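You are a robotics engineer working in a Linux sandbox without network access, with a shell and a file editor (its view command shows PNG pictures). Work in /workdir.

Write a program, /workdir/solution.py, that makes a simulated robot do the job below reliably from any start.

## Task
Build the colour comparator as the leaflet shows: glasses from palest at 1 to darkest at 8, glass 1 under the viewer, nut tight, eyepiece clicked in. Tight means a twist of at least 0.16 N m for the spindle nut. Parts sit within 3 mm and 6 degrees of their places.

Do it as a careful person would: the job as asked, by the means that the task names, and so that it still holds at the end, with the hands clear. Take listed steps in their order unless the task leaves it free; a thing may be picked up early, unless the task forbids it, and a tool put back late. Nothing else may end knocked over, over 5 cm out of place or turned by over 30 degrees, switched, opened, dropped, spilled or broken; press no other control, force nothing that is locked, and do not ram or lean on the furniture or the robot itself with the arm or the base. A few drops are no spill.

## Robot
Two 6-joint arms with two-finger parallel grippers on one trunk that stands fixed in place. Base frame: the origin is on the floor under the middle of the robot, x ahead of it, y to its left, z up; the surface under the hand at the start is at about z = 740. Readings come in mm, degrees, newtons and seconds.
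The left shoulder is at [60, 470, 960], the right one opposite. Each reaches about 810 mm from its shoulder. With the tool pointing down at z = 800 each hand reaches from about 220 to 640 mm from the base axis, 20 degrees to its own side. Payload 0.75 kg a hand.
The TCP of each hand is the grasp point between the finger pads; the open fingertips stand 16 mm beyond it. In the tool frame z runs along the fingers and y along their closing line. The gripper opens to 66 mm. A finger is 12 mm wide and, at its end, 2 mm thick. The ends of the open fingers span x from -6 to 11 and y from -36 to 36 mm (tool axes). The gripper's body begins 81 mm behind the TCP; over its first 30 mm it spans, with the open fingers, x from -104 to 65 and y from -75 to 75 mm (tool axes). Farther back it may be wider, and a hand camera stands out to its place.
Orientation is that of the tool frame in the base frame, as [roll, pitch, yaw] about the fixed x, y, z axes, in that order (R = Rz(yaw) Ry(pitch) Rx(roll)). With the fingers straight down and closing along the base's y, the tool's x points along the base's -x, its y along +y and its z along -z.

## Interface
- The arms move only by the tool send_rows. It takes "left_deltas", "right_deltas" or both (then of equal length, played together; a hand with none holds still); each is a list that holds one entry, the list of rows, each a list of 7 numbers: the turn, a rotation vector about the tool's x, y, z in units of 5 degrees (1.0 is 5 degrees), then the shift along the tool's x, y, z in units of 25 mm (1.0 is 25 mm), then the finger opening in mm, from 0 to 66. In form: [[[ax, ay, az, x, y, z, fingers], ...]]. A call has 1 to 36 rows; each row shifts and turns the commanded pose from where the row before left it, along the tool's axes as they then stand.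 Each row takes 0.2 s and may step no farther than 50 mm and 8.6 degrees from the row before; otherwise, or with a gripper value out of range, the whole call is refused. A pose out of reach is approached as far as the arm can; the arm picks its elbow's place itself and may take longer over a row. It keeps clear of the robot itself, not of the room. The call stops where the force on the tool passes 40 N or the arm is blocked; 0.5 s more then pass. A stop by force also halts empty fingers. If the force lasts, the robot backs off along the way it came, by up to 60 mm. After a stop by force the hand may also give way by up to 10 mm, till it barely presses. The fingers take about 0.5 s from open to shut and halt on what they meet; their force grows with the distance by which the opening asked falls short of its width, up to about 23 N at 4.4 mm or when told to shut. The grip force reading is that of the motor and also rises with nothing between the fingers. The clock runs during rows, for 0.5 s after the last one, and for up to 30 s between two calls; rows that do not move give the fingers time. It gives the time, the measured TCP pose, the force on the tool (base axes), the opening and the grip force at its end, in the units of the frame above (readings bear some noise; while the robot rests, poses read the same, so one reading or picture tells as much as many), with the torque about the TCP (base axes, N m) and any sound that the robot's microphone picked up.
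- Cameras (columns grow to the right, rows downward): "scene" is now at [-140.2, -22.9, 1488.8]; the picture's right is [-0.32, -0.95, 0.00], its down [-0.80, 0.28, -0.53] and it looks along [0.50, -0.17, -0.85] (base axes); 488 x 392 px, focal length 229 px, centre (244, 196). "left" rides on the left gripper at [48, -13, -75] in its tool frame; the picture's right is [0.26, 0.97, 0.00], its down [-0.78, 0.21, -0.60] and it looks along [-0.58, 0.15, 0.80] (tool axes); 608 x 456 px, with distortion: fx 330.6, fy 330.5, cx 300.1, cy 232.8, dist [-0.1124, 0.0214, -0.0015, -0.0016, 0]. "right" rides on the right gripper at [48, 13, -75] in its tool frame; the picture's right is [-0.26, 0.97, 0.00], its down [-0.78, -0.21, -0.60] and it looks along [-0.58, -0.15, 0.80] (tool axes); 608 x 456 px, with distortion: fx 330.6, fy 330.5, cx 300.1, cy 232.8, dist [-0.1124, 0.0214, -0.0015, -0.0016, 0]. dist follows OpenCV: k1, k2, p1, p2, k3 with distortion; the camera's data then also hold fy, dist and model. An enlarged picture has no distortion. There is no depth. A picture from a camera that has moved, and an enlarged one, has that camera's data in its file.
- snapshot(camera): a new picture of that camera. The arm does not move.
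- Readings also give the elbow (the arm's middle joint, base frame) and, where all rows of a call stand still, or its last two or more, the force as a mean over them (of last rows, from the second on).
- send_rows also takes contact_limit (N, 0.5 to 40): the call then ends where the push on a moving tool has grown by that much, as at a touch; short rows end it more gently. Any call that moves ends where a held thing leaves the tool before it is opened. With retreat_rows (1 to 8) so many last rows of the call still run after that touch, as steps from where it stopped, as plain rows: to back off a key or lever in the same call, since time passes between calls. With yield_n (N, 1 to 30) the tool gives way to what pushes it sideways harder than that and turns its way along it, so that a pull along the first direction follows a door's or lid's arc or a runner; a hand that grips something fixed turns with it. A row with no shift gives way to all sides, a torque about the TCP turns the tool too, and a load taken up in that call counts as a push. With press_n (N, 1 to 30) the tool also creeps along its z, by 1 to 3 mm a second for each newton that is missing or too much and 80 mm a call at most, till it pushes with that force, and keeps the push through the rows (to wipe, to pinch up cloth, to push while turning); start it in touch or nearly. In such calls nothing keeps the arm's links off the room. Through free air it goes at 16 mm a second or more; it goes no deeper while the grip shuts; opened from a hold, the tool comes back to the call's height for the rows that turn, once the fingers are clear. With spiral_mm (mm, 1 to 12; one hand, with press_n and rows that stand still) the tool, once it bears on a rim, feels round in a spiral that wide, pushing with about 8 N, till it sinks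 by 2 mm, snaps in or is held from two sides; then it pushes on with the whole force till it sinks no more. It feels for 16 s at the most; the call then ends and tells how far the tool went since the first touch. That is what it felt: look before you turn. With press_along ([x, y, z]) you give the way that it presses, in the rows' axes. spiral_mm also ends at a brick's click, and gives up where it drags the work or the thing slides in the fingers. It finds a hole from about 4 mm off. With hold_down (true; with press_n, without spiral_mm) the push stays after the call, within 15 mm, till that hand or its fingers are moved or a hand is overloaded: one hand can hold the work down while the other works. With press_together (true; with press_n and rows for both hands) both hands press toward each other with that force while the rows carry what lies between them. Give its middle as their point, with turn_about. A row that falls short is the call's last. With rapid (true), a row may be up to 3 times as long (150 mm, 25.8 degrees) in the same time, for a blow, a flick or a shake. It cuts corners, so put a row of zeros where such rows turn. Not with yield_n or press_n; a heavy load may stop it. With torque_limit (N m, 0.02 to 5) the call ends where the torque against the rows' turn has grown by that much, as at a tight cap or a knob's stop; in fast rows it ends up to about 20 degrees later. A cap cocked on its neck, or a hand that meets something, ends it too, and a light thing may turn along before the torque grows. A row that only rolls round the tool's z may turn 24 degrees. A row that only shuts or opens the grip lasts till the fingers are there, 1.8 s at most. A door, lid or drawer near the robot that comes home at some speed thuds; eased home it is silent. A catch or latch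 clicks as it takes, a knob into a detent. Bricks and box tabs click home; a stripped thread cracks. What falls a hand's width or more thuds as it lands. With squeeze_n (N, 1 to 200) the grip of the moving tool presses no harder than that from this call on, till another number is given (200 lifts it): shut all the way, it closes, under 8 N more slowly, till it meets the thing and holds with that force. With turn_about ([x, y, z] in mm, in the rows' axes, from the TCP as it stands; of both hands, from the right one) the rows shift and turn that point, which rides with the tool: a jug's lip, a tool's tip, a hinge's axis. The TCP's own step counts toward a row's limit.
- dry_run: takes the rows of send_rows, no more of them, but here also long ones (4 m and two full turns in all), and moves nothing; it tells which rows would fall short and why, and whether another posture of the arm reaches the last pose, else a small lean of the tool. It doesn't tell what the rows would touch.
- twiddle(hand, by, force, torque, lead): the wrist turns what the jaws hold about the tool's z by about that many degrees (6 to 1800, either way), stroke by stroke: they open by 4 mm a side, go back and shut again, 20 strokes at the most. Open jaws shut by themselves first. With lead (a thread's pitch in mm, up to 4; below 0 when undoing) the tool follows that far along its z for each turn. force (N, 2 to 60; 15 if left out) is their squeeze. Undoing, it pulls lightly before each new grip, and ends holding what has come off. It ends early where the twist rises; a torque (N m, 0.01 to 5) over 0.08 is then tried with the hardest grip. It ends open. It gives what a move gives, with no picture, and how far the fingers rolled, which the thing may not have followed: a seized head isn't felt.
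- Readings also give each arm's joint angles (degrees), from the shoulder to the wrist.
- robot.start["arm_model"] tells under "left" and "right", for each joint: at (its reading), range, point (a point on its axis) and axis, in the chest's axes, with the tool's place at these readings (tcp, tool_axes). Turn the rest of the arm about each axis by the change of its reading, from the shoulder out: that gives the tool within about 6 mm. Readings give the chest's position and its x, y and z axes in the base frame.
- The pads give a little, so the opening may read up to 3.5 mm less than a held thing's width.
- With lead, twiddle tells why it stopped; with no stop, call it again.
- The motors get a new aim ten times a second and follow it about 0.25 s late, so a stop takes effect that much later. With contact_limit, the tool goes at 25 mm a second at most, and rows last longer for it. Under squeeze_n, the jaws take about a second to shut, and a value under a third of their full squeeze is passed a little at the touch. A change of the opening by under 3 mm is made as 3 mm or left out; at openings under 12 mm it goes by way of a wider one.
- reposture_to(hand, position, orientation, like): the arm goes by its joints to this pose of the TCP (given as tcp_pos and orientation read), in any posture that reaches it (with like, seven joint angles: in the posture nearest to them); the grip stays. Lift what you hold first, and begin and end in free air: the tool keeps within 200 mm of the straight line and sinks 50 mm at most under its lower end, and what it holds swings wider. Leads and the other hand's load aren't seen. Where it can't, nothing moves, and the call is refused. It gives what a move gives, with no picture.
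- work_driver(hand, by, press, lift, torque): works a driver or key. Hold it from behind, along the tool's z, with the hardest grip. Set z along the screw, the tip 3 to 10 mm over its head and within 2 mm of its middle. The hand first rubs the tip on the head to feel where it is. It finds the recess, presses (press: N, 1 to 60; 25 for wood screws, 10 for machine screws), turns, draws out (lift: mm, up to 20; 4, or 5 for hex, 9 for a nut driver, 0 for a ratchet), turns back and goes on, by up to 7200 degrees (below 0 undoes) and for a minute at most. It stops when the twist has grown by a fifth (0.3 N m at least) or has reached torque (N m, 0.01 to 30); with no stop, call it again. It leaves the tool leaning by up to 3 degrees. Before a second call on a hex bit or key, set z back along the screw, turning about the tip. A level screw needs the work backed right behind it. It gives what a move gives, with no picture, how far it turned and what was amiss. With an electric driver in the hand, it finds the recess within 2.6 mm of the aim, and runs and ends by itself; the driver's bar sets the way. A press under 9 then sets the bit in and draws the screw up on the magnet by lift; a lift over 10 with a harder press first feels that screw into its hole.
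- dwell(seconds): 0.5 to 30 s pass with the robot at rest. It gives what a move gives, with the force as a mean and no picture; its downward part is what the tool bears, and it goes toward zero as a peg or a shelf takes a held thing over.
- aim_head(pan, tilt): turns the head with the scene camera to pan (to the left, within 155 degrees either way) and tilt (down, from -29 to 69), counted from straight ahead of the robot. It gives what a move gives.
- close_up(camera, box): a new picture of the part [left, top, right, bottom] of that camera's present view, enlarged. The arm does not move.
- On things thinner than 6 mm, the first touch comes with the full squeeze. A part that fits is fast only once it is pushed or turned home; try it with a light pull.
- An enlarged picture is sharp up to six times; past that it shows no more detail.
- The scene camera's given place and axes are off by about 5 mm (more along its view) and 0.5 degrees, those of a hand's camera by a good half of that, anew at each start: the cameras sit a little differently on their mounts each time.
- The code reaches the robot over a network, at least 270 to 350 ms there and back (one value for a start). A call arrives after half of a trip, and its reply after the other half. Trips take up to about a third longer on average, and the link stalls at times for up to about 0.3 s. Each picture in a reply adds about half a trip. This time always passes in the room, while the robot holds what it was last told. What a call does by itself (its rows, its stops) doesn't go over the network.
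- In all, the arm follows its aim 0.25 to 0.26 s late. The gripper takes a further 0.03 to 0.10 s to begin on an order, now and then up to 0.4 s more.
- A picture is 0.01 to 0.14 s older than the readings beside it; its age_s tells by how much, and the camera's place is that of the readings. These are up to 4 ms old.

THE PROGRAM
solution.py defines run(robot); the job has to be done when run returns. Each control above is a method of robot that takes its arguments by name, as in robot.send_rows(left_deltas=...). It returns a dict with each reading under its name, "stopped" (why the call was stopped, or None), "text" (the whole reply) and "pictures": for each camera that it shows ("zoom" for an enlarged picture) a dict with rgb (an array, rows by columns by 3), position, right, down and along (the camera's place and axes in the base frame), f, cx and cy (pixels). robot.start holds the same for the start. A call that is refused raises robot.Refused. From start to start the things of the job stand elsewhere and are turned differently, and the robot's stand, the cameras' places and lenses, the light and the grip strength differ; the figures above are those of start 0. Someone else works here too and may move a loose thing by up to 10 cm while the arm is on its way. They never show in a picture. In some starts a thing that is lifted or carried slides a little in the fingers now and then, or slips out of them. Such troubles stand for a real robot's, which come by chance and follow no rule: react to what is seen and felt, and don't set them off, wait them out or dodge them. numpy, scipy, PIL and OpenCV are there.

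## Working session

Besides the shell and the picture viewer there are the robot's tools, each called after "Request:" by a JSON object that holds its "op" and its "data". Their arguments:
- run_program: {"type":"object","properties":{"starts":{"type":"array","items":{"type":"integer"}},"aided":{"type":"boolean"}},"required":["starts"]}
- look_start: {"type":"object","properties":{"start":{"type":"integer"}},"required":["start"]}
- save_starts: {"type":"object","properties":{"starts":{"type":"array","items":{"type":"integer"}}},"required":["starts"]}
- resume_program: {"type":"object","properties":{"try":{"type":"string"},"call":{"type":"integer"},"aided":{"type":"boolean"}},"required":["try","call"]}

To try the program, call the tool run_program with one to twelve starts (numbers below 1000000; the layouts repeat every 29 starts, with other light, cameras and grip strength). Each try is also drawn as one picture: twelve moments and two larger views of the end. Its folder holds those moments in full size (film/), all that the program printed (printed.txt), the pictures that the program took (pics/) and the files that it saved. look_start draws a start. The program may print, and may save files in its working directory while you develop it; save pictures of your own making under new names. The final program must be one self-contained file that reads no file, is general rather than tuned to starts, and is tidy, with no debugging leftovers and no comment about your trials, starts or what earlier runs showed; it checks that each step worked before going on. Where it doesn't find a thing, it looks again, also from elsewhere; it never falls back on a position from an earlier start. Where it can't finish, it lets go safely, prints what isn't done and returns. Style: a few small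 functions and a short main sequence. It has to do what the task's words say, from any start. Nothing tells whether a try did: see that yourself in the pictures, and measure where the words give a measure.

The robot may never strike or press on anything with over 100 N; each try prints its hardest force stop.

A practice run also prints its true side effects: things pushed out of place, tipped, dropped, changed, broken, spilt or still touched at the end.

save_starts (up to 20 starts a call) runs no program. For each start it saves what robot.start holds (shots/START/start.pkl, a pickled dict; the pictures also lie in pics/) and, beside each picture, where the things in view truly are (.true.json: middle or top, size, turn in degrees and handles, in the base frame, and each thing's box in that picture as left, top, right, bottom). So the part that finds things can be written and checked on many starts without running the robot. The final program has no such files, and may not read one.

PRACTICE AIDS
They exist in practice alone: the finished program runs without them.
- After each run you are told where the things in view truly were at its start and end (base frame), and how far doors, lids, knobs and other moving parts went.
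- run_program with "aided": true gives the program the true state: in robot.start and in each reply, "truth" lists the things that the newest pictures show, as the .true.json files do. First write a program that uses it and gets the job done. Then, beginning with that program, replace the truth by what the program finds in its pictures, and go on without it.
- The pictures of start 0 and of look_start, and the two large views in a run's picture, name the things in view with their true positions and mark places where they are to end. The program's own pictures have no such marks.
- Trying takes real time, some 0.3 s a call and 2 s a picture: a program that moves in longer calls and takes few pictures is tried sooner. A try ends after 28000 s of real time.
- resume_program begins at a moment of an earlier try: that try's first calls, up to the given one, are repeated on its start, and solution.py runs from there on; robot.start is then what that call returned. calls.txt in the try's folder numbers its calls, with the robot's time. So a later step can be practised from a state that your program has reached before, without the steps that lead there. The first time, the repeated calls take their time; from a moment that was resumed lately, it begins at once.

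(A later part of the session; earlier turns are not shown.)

Request:
{"op": "run_program", "data": {"starts": [4,5,6,7,8,9,10,11,12,13,14,15], "aided": true}}

```text
start 4: the program ran to its end; ended at 1256 s after 708 calls; force stops 0; side effects: none; picture: runs/035_start4/film.png
truly, at the start (base frame, mm): comparator base middle [493.0, -80.0, 792.0], turned -87.0 degrees; daylight filter middle [626.0, 43.0, 746.0], turned -138.0 degrees; colour wheel middle [575.0, 205.0, 750.0], turned -110.0 degrees; white glass standard middle [364.0, 376.0, 747.0], turned 24.0 degrees; cream glass standard middle [358.0, 134.0, 747.0], turned 47.0 degrees; yellow glass standard middle [395.0, 76.0, 747.0], turned -10.0 degrees; gold glass standard middle [391.0, 217.0, 747.0], turned -6.0 degrees; orange glass standard middle [312.0, 307.0, 747.0], turned 132.0 degrees; red glass standard middle [351.0, 16.0, 747.0], turned 123.0 degrees; brown glass standard middle [306.0, -9.0, 747.0], turned -179.0 degrees; black glass standard middle [422.0, 307.0, 747.0], turned 36.0 degrees; wheel cover middle [580.0, -333.0, 748.0], turned -121.0 degrees; sample cell middle [617.0, -219.0, 777.0], turned -171.0 degrees; light shield middle [315.0, -131.0, 775.0], turned 49.0 degrees; prism viewer middle [320.0, -387.0, 753.0], turned -81.0 degrees; spindle nut middle [319.0, -242.0, 748.0], turned 122.0 degrees
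truly, at the end (base frame, mm): comparator base middle [458.0, -103.0, 792.0], turned -78.0 degrees; daylight filter middle [458.0, -104.0, 776.0], turned 164.0 degrees; colour wheel middle [450.0, -65.0, 795.0], turned -78.0 degrees; white glass standard middle [459.0, -105.0, 796.0], turned 145.0 degrees; cream glass standard middle [427.0, -99.0, 796.0], turned -166.0 degrees; yellow glass standard middle [408.0, -73.0, 796.0], turned 11.0 degrees; gold glass standard middle [414.0, -41.0, 796.0], turned 21.0 degrees; orange glass standard middle [441.0, -23.0, 796.0], turned -22.0 degrees; red glass standard middle [472.0, -29.0, 796.0], turned 131.0 degrees; brown glass standard middle [491.0, -55.0, 796.0], turned 173.0 degrees; black glass standard middle [485.0, -87.0, 796.0], turned -16.0 degrees; wheel cover middle [449.0, -64.0, 812.0], turned 51.0 degrees; light shield middle [469.0, -154.0, 810.0], turned 41.0 degrees; prism viewer middle [467.0, -145.0, 848.0], turned -77.0 degrees; spindle nut middle [449.0, -64.0, 828.0], turned 100.0 degrees; eyepiece middle [465.0, -139.0, 871.0], turned -58.0 degrees
The colour comparator is built.

start 5: the program ran to its end; ended at 750 s after 397 calls; force stops 0; side effects: cc glass1 broken; picture: runs/035_start5/film.png
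truly, at the start (base frame, mm): comparator base middle [515.0, -128.0, 792.0], turned -96.0 degrees; daylight filter middle [366.0, -223.0, 746.0], turned 66.0 degrees; colour wheel middle [573.0, 197.0, 750.0], turned -158.0 degrees; white glass standard middle [391.0, 281.0, 747.0], turned 130.0 degrees; cream glass standard middle [500.0, 17.0, 747.0], turned -80.0 degrees; yellow glass standard middle [364.0, 115.0, 747.0], turned 1.0 degrees; gold glass standard middle [375.0, 30.0, 747.0], turned -83.0 degrees; orange glass standard middle [396.0, -28.0, 747.0], turned 33.0 degrees; red glass standard middle [605.0, 12.0, 747.0], turned -146.0 degrees; brown glass standard middle [470.0, 57.0, 747.0], turned -119.0 degrees; black glass standard middle [464.0, 108.0, 747.0], turned 12.0 degrees; wheel cover middle [523.0, -356.0, 748.0], turned 1.0 degrees; sample cell middle [381.0, -282.0, 777.0], turned 107.0 degrees; light shield middle [642.0, -204.0, 775.0], turned 29.0 degrees; prism viewer middle [375.0, -523.0, 753.0], turned -101.0 degrees; spindle nut middle [351.0, -111.0, 748.0], turned -73.0 degrees
truly, at the end (base frame, mm): comparator base middle [487.0, -152.0, 792.0], turned -88.0 degrees; daylight filter middle [487.0, -154.0, 776.0], turned 48.0 degrees; colour wheel middle [486.0, -112.0, 795.0], turned -88.0 degrees; white glass standard middle [-8200.0, 2100.0, -59993.0], turned 100.0 degrees; cream glass standard middle [500.0, 17.0, 747.0], turned -80.0 degrees; yellow glass standard middle [364.0, 115.0, 747.0], turned 1.0 degrees; gold glass standard middle [375.0, 30.0, 747.0], turned -83.0 degrees; orange glass standard middle [396.0, -28.0, 747.0], turned 33.0 degrees; red glass standard middle [459.0, -1.0, 747.0], turned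 -126.0 degrees; brown glass standard middle [470.0, 57.0, 747.0], turned -119.0 degrees; black glass standard middle [464.0, 108.0, 747.0], turned 12.0 degrees; wheel cover middle [523.0, -356.0, 748.0], turned 1.0 degrees; sample cell middle [381.0, -282.0, 777.0], turned 107.0 degrees; light shield middle [341.0, -210.0, 775.0], turned -102.0 degrees; prism viewer middle [375.0, -523.0, 753.0], turned -101.0 degrees; spindle nut middle [351.0, -111.0, 748.0], turned -73.0 degrees
Trouble: stopped in row 9 (right hand): the held thing left the tool; the commanded pose is now the measured one.
Trouble: the white is not where it was.
Trouble: neither hand can get at the white.
Trouble: neither hand can get at the white.
Trouble: neither hand can bring the cover.
Trouble: neither hand can get at the white.
Trouble: neither hand can get at the white.
Not done: white glass, cream glass, yellow glass, gold glass, orange glass, red glass, brown glass, black glass, glass 1 under the viewer, cover, nut, nut tight, cell, shield, viewer, eyepiece, eyepiece clicked in, viewer set straight

start 6: the program ran to its end; ended at 1360 s after 755 calls; force stops 0; side effects: none; picture: runs/035_start6/film.png
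truly, at the start (base frame, mm): comparator base middle [485.0, -90.0, 792.0], turned -90.0 degrees; daylight filter middle [334.0, 35.0, 746.0], turned -131.0 degrees; colour wheel middle [447.0, 161.0, 750.0], turned -6.0 degrees; cream glass standard middle [502.0, 69.0, 747.0], turned 70.0 degrees; yellow glass standard middle [316.0, -86.0, 747.0], turned 46.0 degrees; gold glass standard middle [628.0, 112.0, 747.0], turned 50.0 degrees; orange glass standard middle [431.0, 47.0, 747.0], turned -43.0 degrees; red glass standard middle [354.0, 278.0, 747.0], turned -7.0 degrees; brown glass standard middle [595.0, -23.0, 747.0], turned 65.0 degrees; black glass standard middle [383.0, -133.0, 747.0], turned -20.0 degrees; wheel cover middle [606.0, -290.0, 748.0], turned 169.0 degrees; sample cell middle [535.0, -497.0, 777.0], turned -113.0 degrees; light shield middle [459.0, -343.0, 775.0], turned 106.0 degrees; prism viewer middle [346.0, -378.0, 753.0], turned 93.0 degrees; spindle nut middle [362.0, -70.0, 748.0], turned -99.0 degrees; eyepiece middle [443.0, -429.0, 754.0], turned 120.0 degrees
truly, at the end (base frame, mm): comparator base middle [438.0, -111.0, 792.0], turned -76.0 degrees; daylight filter middle [438.0, -112.0, 776.0], turned -138.0 degrees; colour wheel middle [428.0, -73.0, 795.0], turned -76.0 degrees; white glass standard middle [437.0, -113.0, 796.0], turned -76.0 degrees; cream glass standard middle [406.0, -107.0, 796.0], turned 137.0 degrees; yellow glass standard middle [387.0, -81.0, 796.0], turned 42.0 degrees; gold glass standard middle [392.0, -50.0, 796.0], turned -52.0 degrees; orange glass standard middle [417.0, -31.0, 796.0], turned -78.0 degrees; red glass standard middle [449.0, -36.0, 796.0], turned 44.0 degrees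; brown glass standard middle [468.0, -62.0, 796.0], turned 126.0 degrees; black glass standard middle [463.0, -93.0, 796.0], turned 68.0 degrees; wheel cover middle [428.0, -72.0, 812.0], turned -7.0 degrees; light shield middle [450.0, -160.0, 810.0], turned 129.0 degrees; prism viewer middle [448.0, -151.0, 848.0], turned -78.0 degrees; spindle nut middle [428.0, -72.0, 828.0], turned -69.0 degrees; eyepiece middle [447.0, -145.0, 871.0], turned 164.0 degrees
The colour comparator is built.

start 7: the program ran to its end; ended at 1340 s after 731 calls; force stops 0; side effects: none; picture: runs/035_start7/film.png
truly, at the start (base frame, mm): comparator base middle [470.0, -50.0, 792.0], turned -83.0 degrees; daylight filter middle [418.0, 142.0, 746.0], turned 102.0 degrees; colour wheel middle [551.0, 270.0, 750.0], turned -119.0 degrees; white glass standard middle [350.0, 422.0, 747.0], turned -70.0 degrees; cream glass standard middle [416.0, 272.0, 747.0], turned -150.0 degrees; yellow glass standard middle [316.0, 71.0, 747.0], turned 87.0 degrees; gold glass standard middle [333.0, 295.0, 747.0], turned -53.0 degrees; orange glass standard middle [412.0, 360.0, 747.0], turned -153.0 degrees; red glass standard middle [605.0, -80.0, 747.0], turned 56.0 degrees; brown glass standard middle [357.0, 164.0, 747.0], turned -104.0 degrees; black glass standard middle [604.0, 50.0, 747.0], turned -93.0 degrees; wheel cover middle [608.0, -309.0, 748.0], turned -146.0 degrees; sample cell middle [430.0, -316.0, 777.0], turned -70.0 degrees; light shield middle [301.0, -38.0, 775.0], turned -126.0 degrees; prism viewer middle [339.0, -455.0, 753.0], turned 97.0 degrees; spindle nut middle [383.0, -263.0, 748.0], turned -168.0 degrees
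truly, at the end (base frame, mm): comparator base middle [432.0, -92.0, 792.0], turned -70.0 degrees; daylight filter middle [432.0, -93.0, 776.0], turned 132.0 degrees; colour wheel middle [419.0, -55.0, 795.0], turned -70.0 degrees; white glass standard middle [432.0, -94.0, 796.0], turned 38.0 degrees; cream glass standard middle [401.0, -92.0, 796.0], turned -89.0 degrees; yellow glass standard middle [379.0, -68.0, 796.0], turned 66.0 degrees; gold glass standard middle [381.0, -36.0, 796.0], turned -7.0 degrees; orange glass standard middle [405.0, -15.0, 796.0], turned 79.0 degrees; brown glass standard middle [458.0, -41.0, 796.0], turned -171.0 degrees; black glass standard middle [456.0, -72.0, 796.0], turned -86.0 degrees; wheel cover middle [418.0, -55.0, 812.0], turned -151.0 degrees; light shield middle [448.0, -141.0, 810.0], turned -146.0 degrees; prism viewer middle [444.0, -133.0, 848.0], turned -68.0 degrees; spindle nut middle [418.0, -54.0, 828.0], turned -173.0 degrees; eyepiece middle [442.0, -127.0, 871.0], turned -21.0 degrees
The colour comparator is built.

start 8: the program ran to its end; ended at 1001 s after 533 calls; force stops 0; side effects: none; picture: runs/035_start8/film.png
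truly, at the start (base frame, mm): comparator base middle [538.0, -190.0, 792.0], turned -177.0 degrees; daylight filter middle [424.0, -424.0, 746.0], turned 171.0 degrees; colour wheel middle [643.0, 95.0, 750.0], turned 9.0 degrees; white glass standard middle [568.0, -45.0, 747.0], turned 81.0 degrees; cream glass standard middle [515.0, -31.0, 747.0], turned -114.0 degrees; yellow glass standard middle [506.0, 14.0, 747.0], turned -126.0 degrees; gold glass standard middle [578.0, 304.0, 747.0], turned -160.0 degrees; orange glass standard middle [346.0, 254.0, 747.0], turned 91.0 degrees; red glass standard middle [386.0, 121.0, 747.0], turned -163.0 degrees; brown glass standard middle [437.0, 39.0, 747.0], turned -3.0 degrees; black glass standard middle [555.0, 230.0, 747.0], turned -74.0 degrees; wheel cover middle [576.0, -387.0, 748.0], turned -145.0 degrees; sample cell middle [348.0, -451.0, 777.0], turned 107.0 degrees; light shield middle [356.0, -80.0, 775.0], turned 97.0 degrees; prism viewer middle [343.0, -352.0, 753.0], turned 77.0 degrees; spindle nut middle [339.0, -137.0, 748.0], turned -160.0 degrees
truly, at the end (base frame, mm): comparator base middle [507.0, -195.0, 792.0], turned 179.0 degrees; daylight filter middle [506.0, -194.0, 776.0], turned -169.0 degrees; colour wheel middle [546.0, -196.0, 795.0], turned 162.0 degrees; white glass standard middle [508.0, -183.0, 796.0], turned 87.0 degrees; cream glass standard middle [528.0, -159.0, 796.0], turned -110.0 degrees; yellow glass standard middle [560.0, -156.0, 796.0], turned -127.0 degrees; gold glass standard middle [578.0, 304.0, 747.0], turned -160.0 degrees; orange glass standard middle [346.0, 254.0, 747.0], turned 91.0 degrees; red glass standard middle [386.0, 121.0, 747.0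], turned -163.0 degrees; brown glass standard middle [437.0, 39.0, 747.0], turned -3.0 degrees; black glass standard middle [555.0, 230.0, 747.0], turned -74.0 degrees; wheel cover middle [576.0, -387.0, 748.0], turned -145.0 degrees; sample cell middle [348.0, -451.0, 777.0], turned 107.0 degrees; light shield middle [356.0, -80.0, 775.0], turned 97.0 degrees; prism viewer middle [343.0, -352.0, 753.0], turned 77.0 degrees; spindle nut middle [339.0, -137.0, 748.0], turned -160.0 degrees
Trouble: the yellow does not sit right.
Trouble: neither hand can get at the yellow.
Trouble: neither hand can get at the yellow.
Trouble: neither hand can get at the yellow.
Trouble: neither hand can get at the yellow.
Trouble: neither hand can get at the yellow.
Not done: yellow glass, gold glass, orange glass, red glass, brown glass, black glass, glass 1 under the viewer, cover, nut, nut tight, cell, shield, viewer, eyepiece, eyepiece clicked in, viewer set straight

start 9: the program ran to its end; ended at 1699 s after 982 calls; force stops 0; side effects: none; picture: runs/035_start9/film.png
truly, at the start (base frame, mm): comparator base middle [557.0, 50.0, 792.0], turned 106.0 degrees; daylight filter middle [466.0, 230.0, 746.0], turned -156.0 degrees; colour wheel middle [623.0, 346.0, 750.0], turned -177.0 degrees; white glass standard middle [410.0, 403.0, 747.0], turned -118.0 degrees; cream glass standard middle [467.0, 406.0, 747.0], turned 40.0 degrees; yellow glass standard middle [505.0, 343.0, 747.0], turned 63.0 degrees; gold glass standard middle [383.0, 162.0, 747.0], turned 30.0 degrees; orange glass standard middle [384.0, 100.0, 747.0], turned 172.0 degrees; red glass standard middle [347.0, 250.0, 747.0], turned 163.0 degrees; brown glass standard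 middle [458.0, 319.0, 747.0], turned -31.0 degrees; black glass standard middle [403.0, 212.0, 747.0], turned 32.0 degrees; wheel cover middle [612.0, -195.0, 748.0], turned 37.0 degrees; sample cell middle [377.0, -307.0, 777.0], turned -101.0 degrees; light shield middle [361.0, 21.0, 775.0], turned -46.0 degrees; prism viewer middle [351.0, -231.0, 753.0], turned -171.0 degrees; spindle nut middle [414.0, -81.0, 748.0], turned 139.0 degrees
truly, at the end (base frame, mm): comparator base middle [408.0, 9.0, 792.0], turned 60.0 degrees; daylight filter middle [409.0, 10.0, 776.0], turned 164.0 degrees; colour wheel middle [389.0, -26.0, 795.0], turned 60.0 degrees; white glass standard middle [409.0, 10.0, 796.0], turned -87.0 degrees; cream glass standard middle [429.0, -15.0, 796.0], turned 25.0 degrees; yellow glass standard middle [425.0, -48.0, 796.0], turned 71.0 degrees; gold glass standard middle [400.0, -67.0, 796.0], turned -37.0 degrees; orange glass standard middle [368.0, -62.0, 796.0], turned 133.0 degrees; red glass standard middle [348.0, -37.0, 796.0], turned 77.0 degrees; brown glass standard middle [352.0, -5.0, 796.0], turned -63.0 degrees; black glass standard middle [378.0, 14.0, 796.0], turned 30.0 degrees; wheel cover middle [388.0, -26.0, 812.0], turned 17.0 degrees; light shield middle [433.0, 53.0, 810.0], turned 4.0 degrees; prism viewer middle [428.0, 45.0, 848.0], turned 60.0 degrees; spindle nut middle [388.0, -26.0, 828.0], turned 91.0 degrees; eyepiece middle [425.0, 40.0, 871.0], turned 75.0 degrees
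Trouble: stopped in row 7 (right hand): the held thing left the tool; the commanded pose is now the measured one.
Trouble: the wheel does not go in.
Trouble: the eyepiece is not where it was.
The colour comparator is built.

start 10: the program ran to its end; ended at 903 s after 331 calls; force stops 0; side effects: cc glass2 broken; picture: runs/035_start10/film.png
truly, at the start (base frame, mm): comparator base middle [521.0, -84.0, 792.0], turned -102.0 degrees; daylight filter middle [414.0, 185.0, 746.0], turned 61.0 degrees; colour wheel middle [604.0, 289.0, 750.0], turned 82.0 degrees; white glass standard middle [410.0, 74.0, 747.0], turned 142.0 degrees; cream glass standard middle [383.0, -115.0, 747.0], turned -155.0 degrees; yellow glass standard middle [472.0, 97.0, 747.0], turned -1.0 degrees; gold glass standard middle [634.0, 68.0, 747.0], turned -9.0 degrees; orange glass standard middle [433.0, 406.0, 747.0], turned -27.0 degrees; brown glass standard middle [412.0, 124.0, 747.0], turned 115.0 degrees; black glass standard middle [661.0, -75.0, 747.0], turned -177.0 degrees; wheel cover middle [564.0, -280.0, 748.0], turned 99.0 degrees; sample cell middle [395.0, -33.0, 777.0], turned 179.0 degrees; light shield middle [686.0, -165.0, 775.0], turned -46.0 degrees; prism viewer middle [447.0, -467.0, 753.0], turned -55.0 degrees; spindle nut middle [462.0, -263.0, 748.0], turned -132.0 degrees; eyepiece middle [596.0, -413.0, 754.0], turned -142.0 degrees
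truly, at the end (base frame, mm): comparator base middle [521.0, -84.0, 792.0], turned -102.0 degrees; daylight filter middle [414.0, 185.0, 746.0], turned 61.0 degrees; colour wheel middle [604.0, 289.0, 750.0], turned 82.0 degrees; white glass standard middle [410.0, 74.0, 747.0], turned 142.0 degrees; cream glass standard middle [-8200.0, 3150.0, -59993.0], turned -135.0 degrees; yellow glass standard middle [472.0, 97.0, 747.0], turned -1.0 degrees; gold glass standard middle [634.0, 68.0, 747.0], turned -9.0 degrees; orange glass standard middle [433.0, 406.0, 747.0], turned -27.0 degrees; brown glass standard middle [412.0, 124.0, 747.0], turned 115.0 degrees; black glass standard middle [661.0, -75.0, 747.0], turned -177.0 degrees; wheel cover middle [564.0, -280.0, 748.0], turned 99.0 degrees; sample cell middle [395.0, -33.0, 777.0], turned 179.0 degrees; light shield middle [686.0, -165.0, 775.0], turned -46.0 degrees; prism viewer middle [447.0, -467.0, 753.0], turned -55.0 degrees; spindle nut middle [462.0, -263.0, 748.0], turned -132.0 degrees; eyepiece middle [596.0, -413.0, 754.0], turned -142.0 degrees
Trouble: neither hand can bring the cover.
Trouble: neither hand can bring the cover.
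Trouble: neither hand can bring the cover.
Trouble: neither hand can bring the cover.
Trouble: neither hand can bring the cover.
Trouble: neither hand can bring the cover.
Not done: placing the base, filter, wheel, finding cup 1, white glass, cream glass, yellow glass, gold glass, orange glass, red glass, brown glass, black glass, glass 1 under the viewer, cover, nut, nut tight, cell, shield, viewer, eyepiece, eyepiece clicked in, viewer set straight

start 11: the program ran to its end; ended at 1365 s after 749 calls; force stops 0; side effects: none; picture: runs/035_start11/film.png
truly, at the start (base frame, mm): comparator base middle [439.0, 80.0, 792.0], turned 177.0 degrees; daylight filter middle [422.0, 365.0, 746.0], turned -17.0 degrees; colour wheel middle [563.0, 372.0, 750.0], turned -17.0 degrees; white glass standard middle [429.0, 287.0, 747.0], turned 106.0 degrees; cream glass standard middle [365.0, 323.0, 747.0], turned 9.0 degrees; yellow glass standard middle [392.0, 479.0, 747.0], turned 115.0 degrees; gold glass standard middle [411.0, -32.0, 747.0], turned 109.0 degrees; orange glass standard middle [347.0, 188.0, 747.0], turned -115.0 degrees; red glass standard middle [347.0, 279.0, 747.0], turned -155.0 degrees; black glass standard middle [609.0, 173.0, 747.0], turned -145.0 degrees; wheel cover middle [505.0, -161.0, 748.0], turned -30.0 degrees; sample cell middle [487.0, 244.0, 777.0], turned 97.0 degrees; light shield middle [317.0, -127.0, 775.0], turned -19.0 degrees; prism viewer middle [402.0, -338.0, 753.0], turned -23.0 degrees; spindle nut middle [386.0, -96.0, 748.0], turned 36.0 degrees; eyepiece middle [598.0, -293.0, 754.0], turned -147.0 degrees
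truly, at the end (base frame, mm): comparator base middle [438.0, 80.0, 792.0], turned 178.0 degrees; daylight filter middle [436.0, 80.0, 776.0], turned -39.0 degrees; colour wheel middle [477.0, 79.0, 795.0], turned 177.0 degrees; white glass standard middle [437.0, 81.0, 796.0], turned 95.0 degrees; cream glass standard middle [450.0, 109.0, 796.0], turned -50.0 degrees; yellow glass standard middle [480.0, 120.0, 796.0], turned 149.0 degrees; gold glass standard middle [509.0, 106.0, 796.0], turned 122.0 degrees; orange glass standard middle [520.0, 76.0, 796.0], turned -55.0 degrees; red glass standard middle [506.0, 48.0, 796.0], turned -94.0 degrees; brown glass standard middle [476.0, 37.0, 796.0], turned -14.0 degrees; black glass standard middle [447.0, 50.0, 796.0], turned 175.0 degrees; wheel cover middle [478.0, 78.0, 812.0], turned -93.0 degrees; sample cell middle [386.0, 82.0, 800.0], turned 73.0 degrees; prism viewer middle [396.0, 82.0, 848.0], turned 179.0 degrees; spindle nut middle [478.0, 78.0, 828.0], turned 150.0 degrees; eyepiece middle [402.0, 82.0, 871.0], turned -121.0 degrees
Trouble: the yellow is not where it was.
The colour comparator is built.

start 12: the program ran to its end; ended at 1386 s after 737 calls; force stops 0; side effects: none; picture: runs/035_start12/film.png
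truly, at the start (base frame, mm): comparator base middle [473.0, -31.0, 792.0], turned 96.0 degrees; daylight filter middle [422.0, -253.0, 746.0], turned 95.0 degrees; colour wheel middle [488.0, 173.0, 750.0], turned -156.0 degrees; white glass standard middle [482.0, 372.0, 747.0], turned 123.0 degrees; cream glass standard middle [629.0, 76.0, 747.0], turned -68.0 degrees; yellow glass standard middle [376.0, 267.0, 747.0], turned -78.0 degrees; gold glass standard middle [597.0, -160.0, 747.0], turned 31.0 degrees; orange glass standard middle [349.0, 30.0, 747.0], turned -108.0 degrees; red glass standard middle [350.0, -25.0, 747.0], turned -155.0 degrees; brown glass standard middle [513.0, -196.0, 747.0], turned 160.0 degrees; black glass standard middle [360.0, 210.0, 747.0], turned 133.0 degrees; wheel cover middle [609.0, -291.0, 748.0], turned 5.0 degrees; sample cell middle [470.0, -351.0, 777.0], turned -65.0 degrees; light shield middle [406.0, -189.0, 775.0], turned 80.0 degrees; prism viewer middle [382.0, -517.0, 753.0], turned 3.0 degrees; spindle nut middle [290.0, 32.0, 748.0], turned -18.0 degrees
truly, at the end (base frame, mm): comparator base middle [473.0, -31.0, 792.0], turned 96.0 degrees; colour wheel middle [477.0, -70.0, 795.0], turned 96.0 degrees; white glass standard middle [473.0, -29.0, 796.0], turned 142.0 degrees; cream glass standard middle [504.0, -39.0, 796.0], turned -107.0 degrees; yellow glass standard middle [519.0, -67.0, 796.0], turned 17.0 degrees; orange glass standard middle [482.0, -113.0, 796.0], turned -131.0 degrees; red glass standard middle [451.0, -103.0, 796.0], turned -175.0 degrees; brown glass standard middle [436.0, -75.0, 796.0], turned 174.0 degrees; black glass standard middle [445.0, -45.0, 796.0],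 turned -115.0 degrees; wheel cover middle [477.0, -71.0, 812.0], turned 129.0 degrees; sample cell middle [470.0, -351.0, 777.0], turned -65.0 degrees; light shield middle [306.0, -422.0, 775.0], turned 39.0 degrees; prism viewer middle [382.0, -517.0, 753.0], turned 3.0 degrees; eyepiece middle [378.0, -355.0, 754.0], turned 75.0 degrees
Trouble: the nut does not sit right.
Trouble: neither hand can get at the nut.
Trouble: neither hand can get at the nut.
Trouble: neither hand can get at the nut.
Trouble: neither hand can get at the nut.
Trouble: neither hand can get at the nut.
Not done: nut, nut tight, cell, shield, viewer, eyepiece, eyepiece clicked in, viewer set straight

start 13: the program ran to its end; ended at 1734 s after 946 calls; force stops 0; side effects: none; picture: runs/035_start13/film.png
truly, at the start (base frame, mm): comparator base middle [561.0, 18.0, 792.0], turned -71.0 degrees; daylight filter middle [435.0, 385.0, 746.0], turned 120.0 degrees; colour wheel middle [602.0, 273.0, 750.0], turned 85.0 degrees; white glass standard middle [356.0, 372.0, 747.0], turned 83.0 degrees; yellow glass standard middle [360.0, 70.0, 747.0], turned -154.0 degrees; gold glass standard middle [418.0, 126.0, 747.0], turned -144.0 degrees; orange glass standard middle [390.0, -90.0, 747.0], turned -34.0 degrees; red glass standard middle [505.0, 250.0, 747.0], turned -88.0 degrees; black glass standard middle [313.0, 243.0, 747.0], turned 174.0 degrees; wheel cover middle [559.0, -323.0, 748.0], turned 156.0 degrees; sample cell middle [602.0, -165.0, 777.0], turned -56.0 degrees; light shield middle [403.0, -342.0, 775.0], turned 161.0 degrees; prism viewer middle [393.0, -190.0, 753.0], turned -102.0 degrees; spindle nut middle [430.0, 70.0, 748.0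], turned 31.0 degrees; eyepiece middle [430.0, -11.0, 754.0], turned -99.0 degrees
truly, at the end (base frame, mm): comparator base middle [440.0, -66.0, 792.0], turned -36.0 degrees; daylight filter middle [441.0, -68.0, 776.0], turned 24.0 degrees; colour wheel middle [408.0, -43.0, 795.0], turned -36.0 degrees; white glass standard middle [441.0, -67.0, 796.0], turned 112.0 degrees; cream glass standard middle [414.0, -84.0, 796.0], turned 52.0 degrees; yellow glass standard middle [383.0, -76.0, 796.0], turned -159.0 degrees; gold glass standard middle [367.0, -49.0, 796.0], turned -163.0 degrees; orange glass standard middle [374.0, -17.0, 796.0], turned -72.0 degrees; red glass standard middle [401.0, -1.0, 796.0], turned -106.0 degrees; brown glass standard middle [432.0, -9.0, 796.0], turned -3.0 degrees; black glass standard middle [449.0, -36.0, 796.0], turned -35.0 degrees; wheel cover middle [407.0, -43.0, 812.0], turned 150.0 degrees; light shield middle [481.0, -97.0, 810.0], turned 115.0 degrees; prism viewer middle [473.0, -91.0, 848.0], turned -35.0 degrees; spindle nut middle [407.0, -43.0, 828.0], turned -15.0 degrees; eyepiece middle [468.0, -88.0, 871.0], turned -112.0 degrees
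Trouble: the orange is not where it was.
Trouble: the shield is not where it was.
The colour comparator is built.

start 14: the program ran to its end; ended at 1438 s after 817 calls; force stops 0; side effects: none; picture: runs/035_start14/film.png
truly, at the start (base frame, mm): comparator base middle [502.0, -99.0, 792.0], turned 171.0 degrees; daylight filter middle [325.0, -295.0, 746.0], turned -60.0 degrees; colour wheel middle [526.0, 102.0, 750.0], turned -88.0 degrees; white glass standard middle [617.0, 159.0, 747.0], turned 15.0 degrees; cream glass standard middle [565.0, 206.0, 747.0], turned -15.0 degrees; yellow glass standard middle [464.0, 197.0, 747.0], turned -98.0 degrees; gold glass standard middle [370.0, 70.0, 747.0], turned 103.0 degrees; orange glass standard middle [452.0, 299.0, 747.0], turned -99.0 degrees; red glass standard middle [301.0, 84.0, 747.0], turned 14.0 degrees; brown glass standard middle [398.0, 159.0, 747.0], turned -4.0 degrees; wheel cover middle [468.0, -309.0, 748.0], turned -151.0 degrees; sample cell middle [329.0, -21.0, 777.0], turned -40.0 degrees; light shield middle [334.0, -437.0, 775.0], turned 51.0 degrees; prism viewer middle [437.0, -531.0, 753.0], turned 24.0 degrees; spindle nut middle [339.0, -212.0, 748.0], turned -26.0 degrees; eyepiece middle [590.0, -340.0, 754.0], turned 40.0 degrees
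truly, at the end (base frame, mm): comparator base middle [476.0, -118.0, 792.0], turned 161.0 degrees; colour wheel middle [514.0, -131.0, 795.0], turned 161.0 degrees; white glass standard middle [475.0, -117.0, 796.0], turned -66.0 degrees; cream glass standard middle [497.0, -93.0, 796.0], turned -87.0 degrees; yellow glass standard middle [529.0, -91.0, 796.0], turned 173.0 degrees; gold glass standard middle [553.0, -113.0, 796.0], turned 110.0 degrees; orange glass standard middle [554.0, -145.0, 796.0], turned -129.0 degrees; red glass standard middle [533.0, -169.0, 796.0], turned -22.0 degrees; brown glass standard middle [501.0, -171.0, 796.0], turned -57.0 degrees; black glass standard middle [477.0, -149.0, 796.0], turned -27.0 degrees; wheel cover middle [514.0, -131.0, 812.0], turned 179.0 degrees; sample cell middle [329.0, -21.0, 777.0], turned -40.0 degrees; light shield middle [334.0, -437.0, 775.0], turned 51.0 degrees; prism viewer middle [437.0, -531.0, 753.0], turned 24.0 degrees; spindle nut middle [489.0, -146.0, 814.0], turned -140.0 degrees; eyepiece middle [590.0, -340.0, 754.0], turned 40.0 degrees
Trouble: the fingers have not shut on the gold.
Trouble: stopped in row 6 (right hand): the held thing left the tool; the commanded pose is now the measured one.
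Trouble: the fingers have not shut on the nut.
Trouble: the fingers have not shut on the nut.
Trouble: the fingers have not shut on the nut.
Trouble: the fingers have not shut on the nut.
Trouble: the fingers have not shut on the nut.
Trouble: the fingers have not shut on the nut.
Not done: nut tight, cell, shield, viewer, eyepiece, eyepiece clicked in, viewer set straight

start 15: the program ran to its end; ended at 1746 s after 1023 calls; force stops 3, the hardest at 40 N; side effects: none; picture: runs/035_start15/film.png
truly, at the start (base frame, mm): comparator base middle [477.0, 79.0, 792.0], turned -83.0 degrees; daylight filter middle [592.0, 8.0, 746.0], turned -123.0 degrees; colour wheel middle [550.0, 307.0, 750.0], turned 73.0 degrees; white glass standard middle [640.0, 166.0, 747.0], turned 45.0 degrees; cream glass standard middle [394.0, 360.0, 747.0], turned -55.0 degrees; yellow glass standard middle [391.0, 298.0, 747.0], turned -97.0 degrees; gold glass standard middle [606.0, 101.0, 747.0], turned -165.0 degrees; orange glass standard middle [326.0, 257.0, 747.0], turned 34.0 degrees; red glass standard middle [471.0, 469.0, 747.0], turned 41.0 degrees; brown glass standard middle [345.0, 68.0, 747.0], turned -144.0 degrees; black glass standard middle [351.0, 354.0, 747.0], turned -110.0 degrees; wheel cover middle [560.0, -153.0, 748.0], turned 74.0 degrees; sample cell middle [328.0, -222.0, 777.0], turned 134.0 degrees; light shield middle [440.0, -115.0, 775.0], turned -106.0 degrees; prism viewer middle [349.0, -326.0, 753.0], turned -126.0 degrees; spindle nut middle [349.0, -163.0, 748.0], turned -115.0 degrees
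truly, at the end (base frame, mm): comparator base middle [429.0, 65.0, 792.0], turned -66.0 degrees; colour wheel middle [412.0, 100.0, 795.0], turned -65.0 degrees; white glass standard middle [430.0, 63.0, 796.0], turned 82.0 degrees; cream glass standard middle [398.0, 61.0, 796.0], turned -59.0 degrees; yellow glass standard middle [374.0, 83.0, 796.0], turned -130.0 degrees; gold glass standard middle [373.0, 115.0, 796.0], turned -67.0 degrees; orange glass standard middle [394.0, 139.0, 796.0], turned 27.0 degrees; red glass standard middle [426.0, 140.0, 796.0], turned -27.0 degrees; brown glass standard middle [450.0, 119.0, 796.0], turned -138.0 degrees; black glass standard middle [451.0, 87.0, 796.0], turned 170.0 degrees; wheel cover middle [412.0, 101.0, 812.0], turned 50.0 degrees; light shield middle [450.0, 18.0, 810.0], turned -61.0 degrees; prism viewer middle [446.0, 26.0, 848.0], turned -65.0 degrees; spindle nut middle [412.0, 101.0, 828.0], turned -44.0 degrees; eyepiece middle [444.0, 31.0, 871.0], turned -13.0 degrees; blue-capped vial middle [335.0, -845.0, 756.0], turned -86.0 degrees
Trouble: stopped in row 2 (right hand): the force on the tool passed its limit at 40 N (the readings are from after the stop); the commanded pose is now the measured one.
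Trouble: stopped in row 4 (right hand): the force on the tool passed its limit at 40 N (the readings are from after the stop); the commanded pose is now the measured one.
Trouble: stopped in row 1 (right hand): the force on the tool passed its limit at 40 N (the readings are from after the stop); the commanded pose is now the measured one.
The colour comparator is built.
```

```bash
cd /workdir && for s in 5 10; do grep -v "^       \|^   find" runs/035_start$s/out.txt | grep -B22 -A8 -m1 "TROUBLE\|HEARD" | cut -c1-180; echo ------; done; grep -c . runs/035_start*/out.txt; grep -h "STEP" runs/035_start15/out.txt | tail -2
```

```text
  fit003 base     share 0.78 n 516 inn [-2.8 -2.8 -0.6  0.8  0.9 -0.5] sd [10.8 10.9  7.5  2.3  1.9  4.4] 0.9s
  fit004 base     share 0.78 n 504 inn [ 5.   9.3  8.6  2.  -1.3  0.5] sd [3.  4.4 4.1 0.9 0.7 0.5] 0.2s
  fit005 base     share 0.72 n 490 inn [-0.5  0.4  0.   0.1 -0.1  0.2] sd [2.  1.3 1.6 0.3 0.4 0.4] 0.2s
  fit006 base     share 0.83 n 416 inn [ 1.5 -2.5  0.9 -0.4  0.2 -0.2] sd [2.4 2.4 2.3 0.5 0.5 0.3] 0.3s
  fit007 base     share 0.80 n 484 inn [-0.2 -0.2 -0.2  0.1  0.1 -0. ] sd [2.6 2.1 3.2 0.3 0.4 0.2] 0.3s
  fit008          share 0.97 n 66 inn [ 5.5 -2.8  0.5 -0.2  0.1  0.4] sd [3.5 3.5 3.5 0.4 0.4 0.4] 0.0s
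  fit009 base     share 0.76 n 507 inn [ 0.   9.4 -1.5 -0.9  2.   1.2] sd [ 8.7  8.  10.   2.1  2.5  3.5] 0.6s
  fit010 base     share 0.90 n 501 inn [ 3.2  2.2  3.5 -0.2 -0.5  0.7] sd [3.5 2.2 3.1 0.4 0.7 0.6] 0.2s
  fit011 base     share 0.83 n 460 inn [ 0.8  0.6 -0.3 -0.2 -0.1  0.1] sd [1.5 1.6 1.8 0.4 0.3 0.4] 0.3s
  fit012 base     share 0.81 n 433 inn [-1.6  1.5 -0.4  0.1  0.4  0.1] sd [1.5 1.  1.2 0.4 0.4 0.3] 0.3s
  fit013 base     share 0.78 n 479 inn [ 0.2 -0.  -0.1  0.1 -0.   0. ] sd [1.1 1.4 1.9 0.3 0.3 0.2] 0.2s
  offsets [array([ 1.42,  0.2 , -0.07, -4.26, -0.57,  4.68]), array([-0.73,  0.38, -0.19,  1.32, -1.22,  0.67])] head [ 3.28  0.98 -7.5   0.23  0.29 -0.52] [ 516.44 -129.52  739.99
CHECKPOINT get_bearings call 38
STEP place_base clock 85.4 call 38 real 135 cpu 10
  tow [-40 -40] cost 10.6, staying inf []
  fit014 base     share 0.80 n 205 inn [-0.3 -1.9  0.8  0.1  0.   0.1] sd [5.4 5.7 3.3 0.5 0.5 3.1] 0.4s
     lower 38 [-0.85 -0.32 -2.02  0.16 -1.02  0.01] [19.5 14.7 -2.6]
     lower 28 [-0.68 -0.88 -0.17 -0.25 -0.89 -0.  ] [-15.9 -13.7   2. ]
     lower 8 [-0.15 -0.45 -0.42 -0.67 -0.2  -0.3 ] [-15.3 -12.6   1.3]
     lower 3 [ 1.62  1.59  3.   -0.21 -0.74 -0.36] [3.4 3.2 4.6]
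     lower 0.3 [ 0.05  0.4   0.16 -0.67 -0.18 -0.05] [-3.3 -3.1  3.3]
   [59] send_rows STOPPED: stopped in row 9 (right hand): the held thing left the tool; the commanded pose is now the measured one
TROUBLE stopped in row 9 (right hand): the held thing left the tool; the commanded pose is now the measured one
  tow [0 0] cost 5.2, staying 5.2 []
   truth base [487.0, -152.0, 792.0] yaw -88.0 tilt 0 [740.0, 844.0]
CHECKPOINT place_base call 74
STEP mount_filter clock 131.6 call 74 real 245 cpu 28
  glance []
  route filter right (0, 0) cost 0.0 + 0.0 None
  fit015 filter   share 0.95 n 111 inn [-0.1 -2.2  0.4 -0.1  0.1 -0.1] sd [5.  4.8 2.  0.9 0.9 3.1] 0.1s
     lower 24.700000000000003 [-0.88  0.54  1.17  0.42 -0.06  0.2 ] [3.1 3.9 4.6]
------
  fit008          share 1.00 n 66 inn [ 1.9  4.3 -2.6 -0.3  0.1  0.3] sd [3.5 3.5 3.5 0.4 0.4 0.4] 0.0s
  fit009 base     share 0.80 n 496 inn [ 2.8 -8.2 10.2 -2.1 -0.6  0.8] sd [8.6 8.2 9.5 2.2 2.4 3.6] 0.7s
  fit010 base     share 0.84 n 454 inn [-3.7 -1.6 -2.9  0.1  0.4 -0.5] sd [3.9 2.1 3.2 0.4 0.7 0.6] 0.2s
  fit011 base     share 0.79 n 457 inn [-0.2  1.3 -1.4 -0.   0.   0. ] sd [1.5 1.8 1.8 0.4 0.3 0.4] 0.3s
  fit012 base     share 0.83 n 430 inn [-2.8  1.8 -1.5  0.3  0.6  0. ] sd [1.7 1.1 1.2 0.4 0.4 0.3] 0.2s
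  fit013 base     share 0.79 n 499 inn [ 1.  -1.   0.2 -0.  -0.1 -0. ] sd [1.2 1.3 2.  0.3 0.3 0.2] 0.2s
  offsets [array([-1.46,  0.08, -0.05,  3.43,  0.95,  1.23]), array([ 0.1 ,  0.2 , -0.31,  1.01,  1.94,  0.29])] head [-7.53  1.1  -2.66  0.17 -0.11  0.19] [520.51 -80.41 739.88] -
CHECKPOINT get_bearings call 39
STEP place_base clock 92.0 call 39 real 141 cpu 10
  tow [-160 -140] cost 28.3, staying inf ['cream', 'cover', 'nut', 'cell']
  route cream right (0, 0) cost 0.0 + 4.9 (array([285.,  35., 739.]), 0)
  fit014 cream    share 0.97 n 94 inn [ 1.1 -0.1 -0.3  0.1  0.2 -0. ] sd [5.2 5.  2.5 1.2 1.2 3.2] 0.1s
     lower 24.700000000000003 [-0.03  0.92  0.52  0.44  0.    0.19] [2.4 4.5 4.6]
     lower 14.700000000000003 [-0.88 -0.32 -0.74  0.08  0.36  0.15] [-2.9 -3.3  4.7]
     lower 8 [-0.71 -0.7  -1.14  0.06  0.33  0.1 ] [-5.3 -4.6  4.4]
     lower 3 [-0.56 -0.53 -0.32  0.11  0.4   0.08] [-4.3 -4.8  3.4]
     lower 0.3 [ 1.46  1.32  0.71  0.51 -0.19 -0.36] [2.2 2.1 3.2]
  fit015 cream    share 0.96 n 73 inn [ 1.2 -0.4 -0.3 -0.1  0.1  0.6] sd [0.6 1.2 1.  1.4 0.8 1.5] 0.1s
     lower 12 [-1.2   0.58 -0.02  0.11  0.15  0.28] [2.  5.2 3.6]
     lower 5 [-1.43 -1.55 -2.01 -0.49  0.23  0.36] [ -5.  -11.6   4. ]
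     lower 1.5 [ 0.69  0.64  1.47  0.1  -0.41 -0.2 ] [-0.4 -0.2  3.1]
     lower 0 [-0.35 -0.64 -1.18 -0.33 -0.16  0.11] [ -8.5 -20.1   2.8]
   [69] HEARD crash
  glance [('shield', 0.031)]
  tow [-160 -140] cost 23.3, staying inf ['cover', 'nut', 'cell']
TROUBLE neither hand can bring the cover
  tow [-160 -140] cost 25.3, staying inf ['cover', 'nut', 'cell']
TROUBLE neither hand can bring the cover
  fit016          share 1.00 n 66 inn [ 1.7  2.4 -1.5  0.1  0.1 -0.2] sd [3.5 3.5 3.5 0.4 0.4 0.4] 0.0s
  fit017 base     share 0.86 n 418 inn [14.1 -2.8  3.6 -2.3 -3.7  2.2] sd [13.6 12.9  7.5  2.2  2.1  4. ] 1.1s
  fit018 base     share 0.75 n 519 inn [ 3.6 -0.6  1.1  0.3 -0.3 -0. ] sd [3.9 3.3 4.  0.7 0.7 0.6] 0.5s
------
runs/035_start10/out.txt:599
runs/035_start11/out.txt:714
runs/035_start12/out.txt:754
runs/035_start13/out.txt:1523
runs/035_start14/out.txt:948
runs/035_start15/out.txt:1135
runs/035_start4/out.txt:697
runs/035_start5/out.txt:795
runs/035_start6/out.txt:858
runs/035_start7/out.txt:716
runs/035_start8/out.txt:707
runs/035_start9/out.txt:1512
STEP withdraw clock 1738.9 call 1022 real 2787 cpu 156
STEP withdraw clock 1738.9 call 1022 real 2787 cpu 156
```

View /workdir/runs/035_start10/film.png

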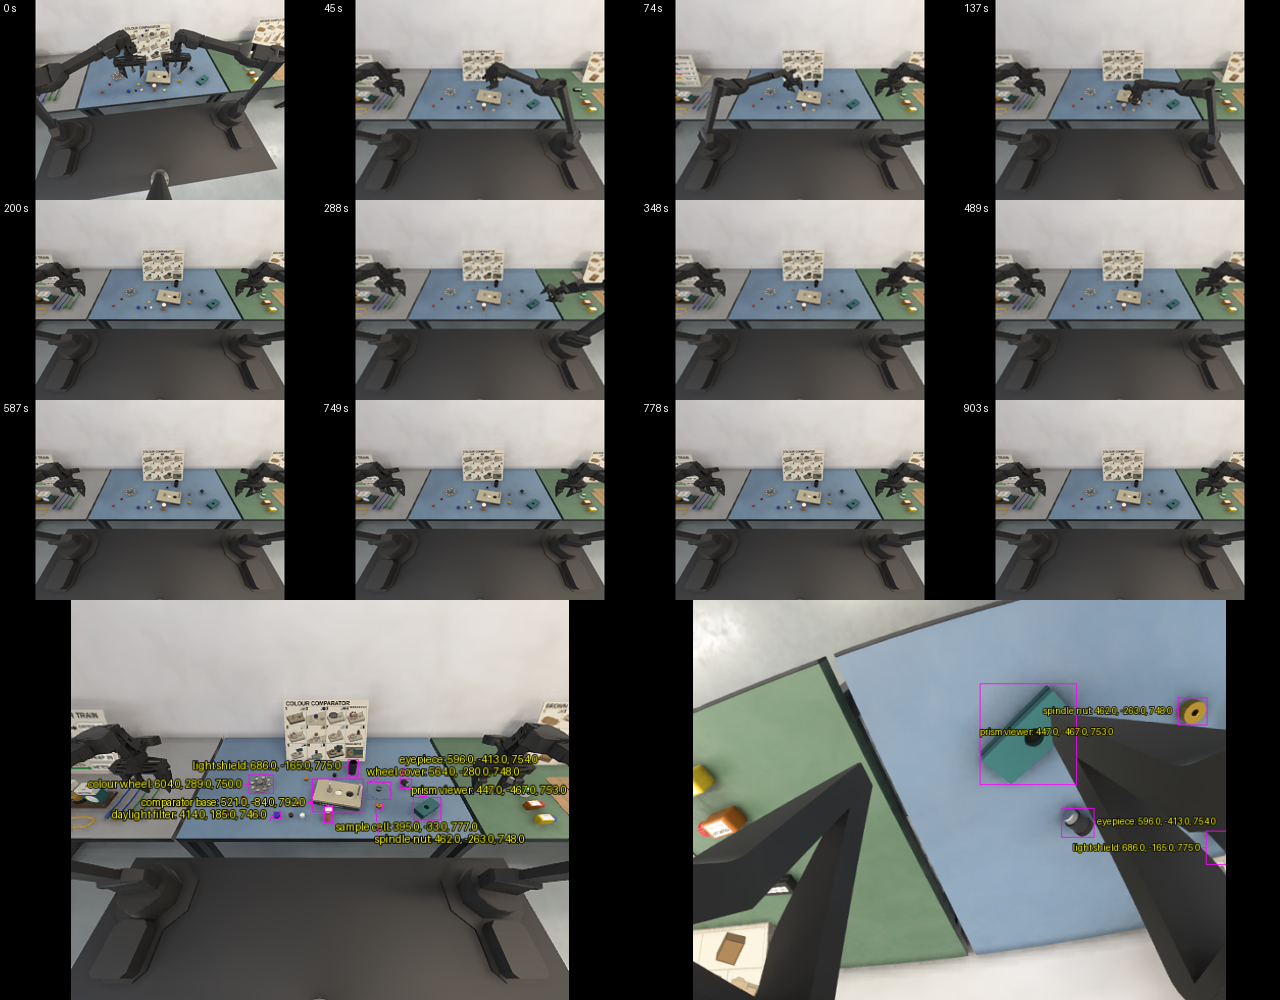

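```bash
cd /workdir && awk '/STEP mount_white/{f=1} f' runs/035_start5/out.txt | grep -v "^       " | cut -c1-180 | head -70; ls runs/035_start5 | head -80 | tr '\n' ' '
```

```text
STEP mount_white clock 304.6 call 172 real 506 cpu 42
  glance []
  route white left (0, 0) cost 0.0 + 5.4 (array([285.,  35., 739.]), 0)
  fit033 white    share 0.93 n 94 inn [-1.9  1.5  0.2  0.2  0.6  0. ] sd [4.9 4.4 2.4 1.2 1.2 3.2] 0.1s
     lower 24.700000000000003 [ 0.12 -0.74  0.09 -0.16 -0.18 -0.15] [ 2.6 -1.4  4.1]
     lower 14.700000000000003 [-0.45 -0.09  0.36 -0.01 -0.04 -0.18] [-1.2  0.9  3.8]
     lower 8 [-0.22 -0.34 -0.06 -0.02 -0.03 -0.19] [-1.2  0.6  4.5]
     lower 3 [-0.85  0.54 -0.48  0.27  0.14  0.29] [-3.8  2.1  4.2]
     lower 0.3 [ 1.3  -0.64  0.65 -0.02 -0.38 -0.02] [-0.3  0.4  4.8]
  fit034 white    share 0.99 n 69 inn [ 0.2  0.6 -0.8  0.5  0.2 -0.1] sd [0.7 1.1 1.  1.3 0.9 1.5] 0.1s
     lower 12 [ 0.39 -0.26  0.54 -0.09 -0.16 -0.22] [ 1.3 -2.6  3.9]
     lower 5 [-0.44  1.07  0.01  0.25  0.06 -0.23] [-2.3  4.5  3. ]
     lower 1.5 [-0.08  0.07  0.81  0.07 -0.04  0.06] [-2.4  4.2  3.5]
     lower 0 [ 0.66 -1.46  1.25 -0.45 -0.34  0.04] [-0.7 -0.3  3.8]
   [193] HEARD crash
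  route white right (0, 0) cost 0.0 + 0.0 None
  fit035 white    share 0.13 n 80 inn [-3.1 11.8  2.1 -0.1 -0.3  0.1] sd [4.3 4.3 2.8 1.2 1.1 3.2] 0.1s
TROUBLE the white is not where it was
   find base 0.36
   find viewer 0.84
   find cell 0.71
   find shield 0.8
   find cover 0.77
   find eyepiece 0.75
   find nut 0.77
   find white 0.44
   find cream 0.86
   find yellow 0.82
   find gold 0.84
   find orange 0.85
   find red 0.87
   find brown 0.86
   find black 0.85
   find white 0.57
  route red left (48, 0) cost 3.9 + 6.9 (array([460.,   0., 739.]), 0)
  fit036 red      share 0.89 n 106 inn [ 0.4  0.4 -0.   0.2  0.4  0. ] sd [4.6 4.5 4.  1.2 1.2 3.2] 0.1s
     lower 24.700000000000003 [ 0.33 -0.02  1.06  0.28  0.32  0.34] [-11.7  11.3   4.8]
     lower 14.700000000000003 [-0.79  1.09 -0.08  0.67  0.8   0.38] [-12.2  12.6   6.9]
     lower 8 [ 0.3  -0.77  1.07 -0.11  0.11  0.34] [-4.7  3.7  5.6]
     lower 3 [-0.02 -0.73  1.13  0.04 -0.17 -0.09] [-3.1  1.9  4.3]
     lower 0.3 [-0.57 -0.25 -0.89  0.08 -0.07 -0.1 ] [-4.4  3.1  4.9]
  fit037 red      share 0.86 n 84 inn [ 0.5  0.1  0.4  0.3  0.3 -0.2] sd [1.1 0.5 1.1 1.2 1.5 1.1] 0.1s
     lower 12 [-0.41 -0.23  0.6   0.17  0.49 -0.03] [-7.4 11.3  4.9]
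     lower 5 [-0.32  0.27 -0.2   0.09  0.44 -0.02] [-5.5  8.   5.6]
     lower 1.5 [ 0.18  0.65 -0.07 -0.09  0.09  0.02] [-5.9  9.2  5.3]
     lower 0 [ 0.18 -1.54  1.81 -0.43  0.05 -0.46] [-3.2  3.1  4.9]
TROUBLE neither hand can get at the white
   find base 0.36
   find viewer 0.85
   find cell 0.72
   find shield 0.81
   find cover 0.76
   find eyepiece 0.75
   find nut 0.77
   find white 0.43
   find cream 0.86
   find yellow 0.83
   find gold 0.84
   find orange 0.85
   find red 0.86
   find brown 0.86
   find black 0.85
   find white 0
   find white 0
   find white 0
   find white 0
   find white 0.57
  fit038          share 0.95 n 66 inn [ 2.7 -0.5 -4.1  0.2  0.2 -0.3] sd [3.5 3.5 3.5 0.4 0.4 0.4] 0.0s
  fit039 base     share 0.77 n 278 inn [-9.2 -9.9 -9.8 -0.1  2.4 -0.4] sd [10.4 12.5  7.2  2.5  1.6  4.3] 1.4s
  fit040 base     share 0.89 n 294 inn [3.  1.9 3.6 0.7 0.3 0.8] sd [6.1 3.7 2.6 0.8 0.8 0.6] 0.3s
calls.pkl calls.txt film film.png fit001.jpg fit001.pkl fit002.jpg fit002.pkl fit003.jpg fit003.pkl fit004.jpg fit004.pkl fit005.jpg fit005.pkl fit006.jpg fit006.pkl fit007.jpg fit007.pkl fit008.jpg fit008.pkl fit009.jpg fit009.pkl fit010.jpg fit010.pkl fit011.jpg fit011.pkl fit012.jpg fit012.pkl fit013.jpg fit013.pkl fit014.jpg fit014.pkl fit015.jpg fit015.pkl fit016.jpg fit016.pkl fit017.jpg fit017.pkl fit018.jpg fit018.pkl fit019.jpg fit019.pkl fit020.jpg fit020.pkl fit021.jpg fit021.pkl fit022.jpg fit022.pkl fit023.jpg fit023.pkl fit024.jpg fit024.pkl fit025.jpg fit025.pkl fit026.jpg fit026.pkl fit027.jpg fit027.pkl fit028.jpg fit028.pkl fit029.jpg fit029.pkl fit030.jpg fit030.pkl fit031.jpg fit031.pkl fit032.jpg fit032.pkl fit033.jpg fit033.pkl fit034.jpg fit034.pkl fit035.jpg fit035.pkl fit036.jpg fit036.pkl fit037.jpg fit037.pkl fit038.jpg fit038.pkl 
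```

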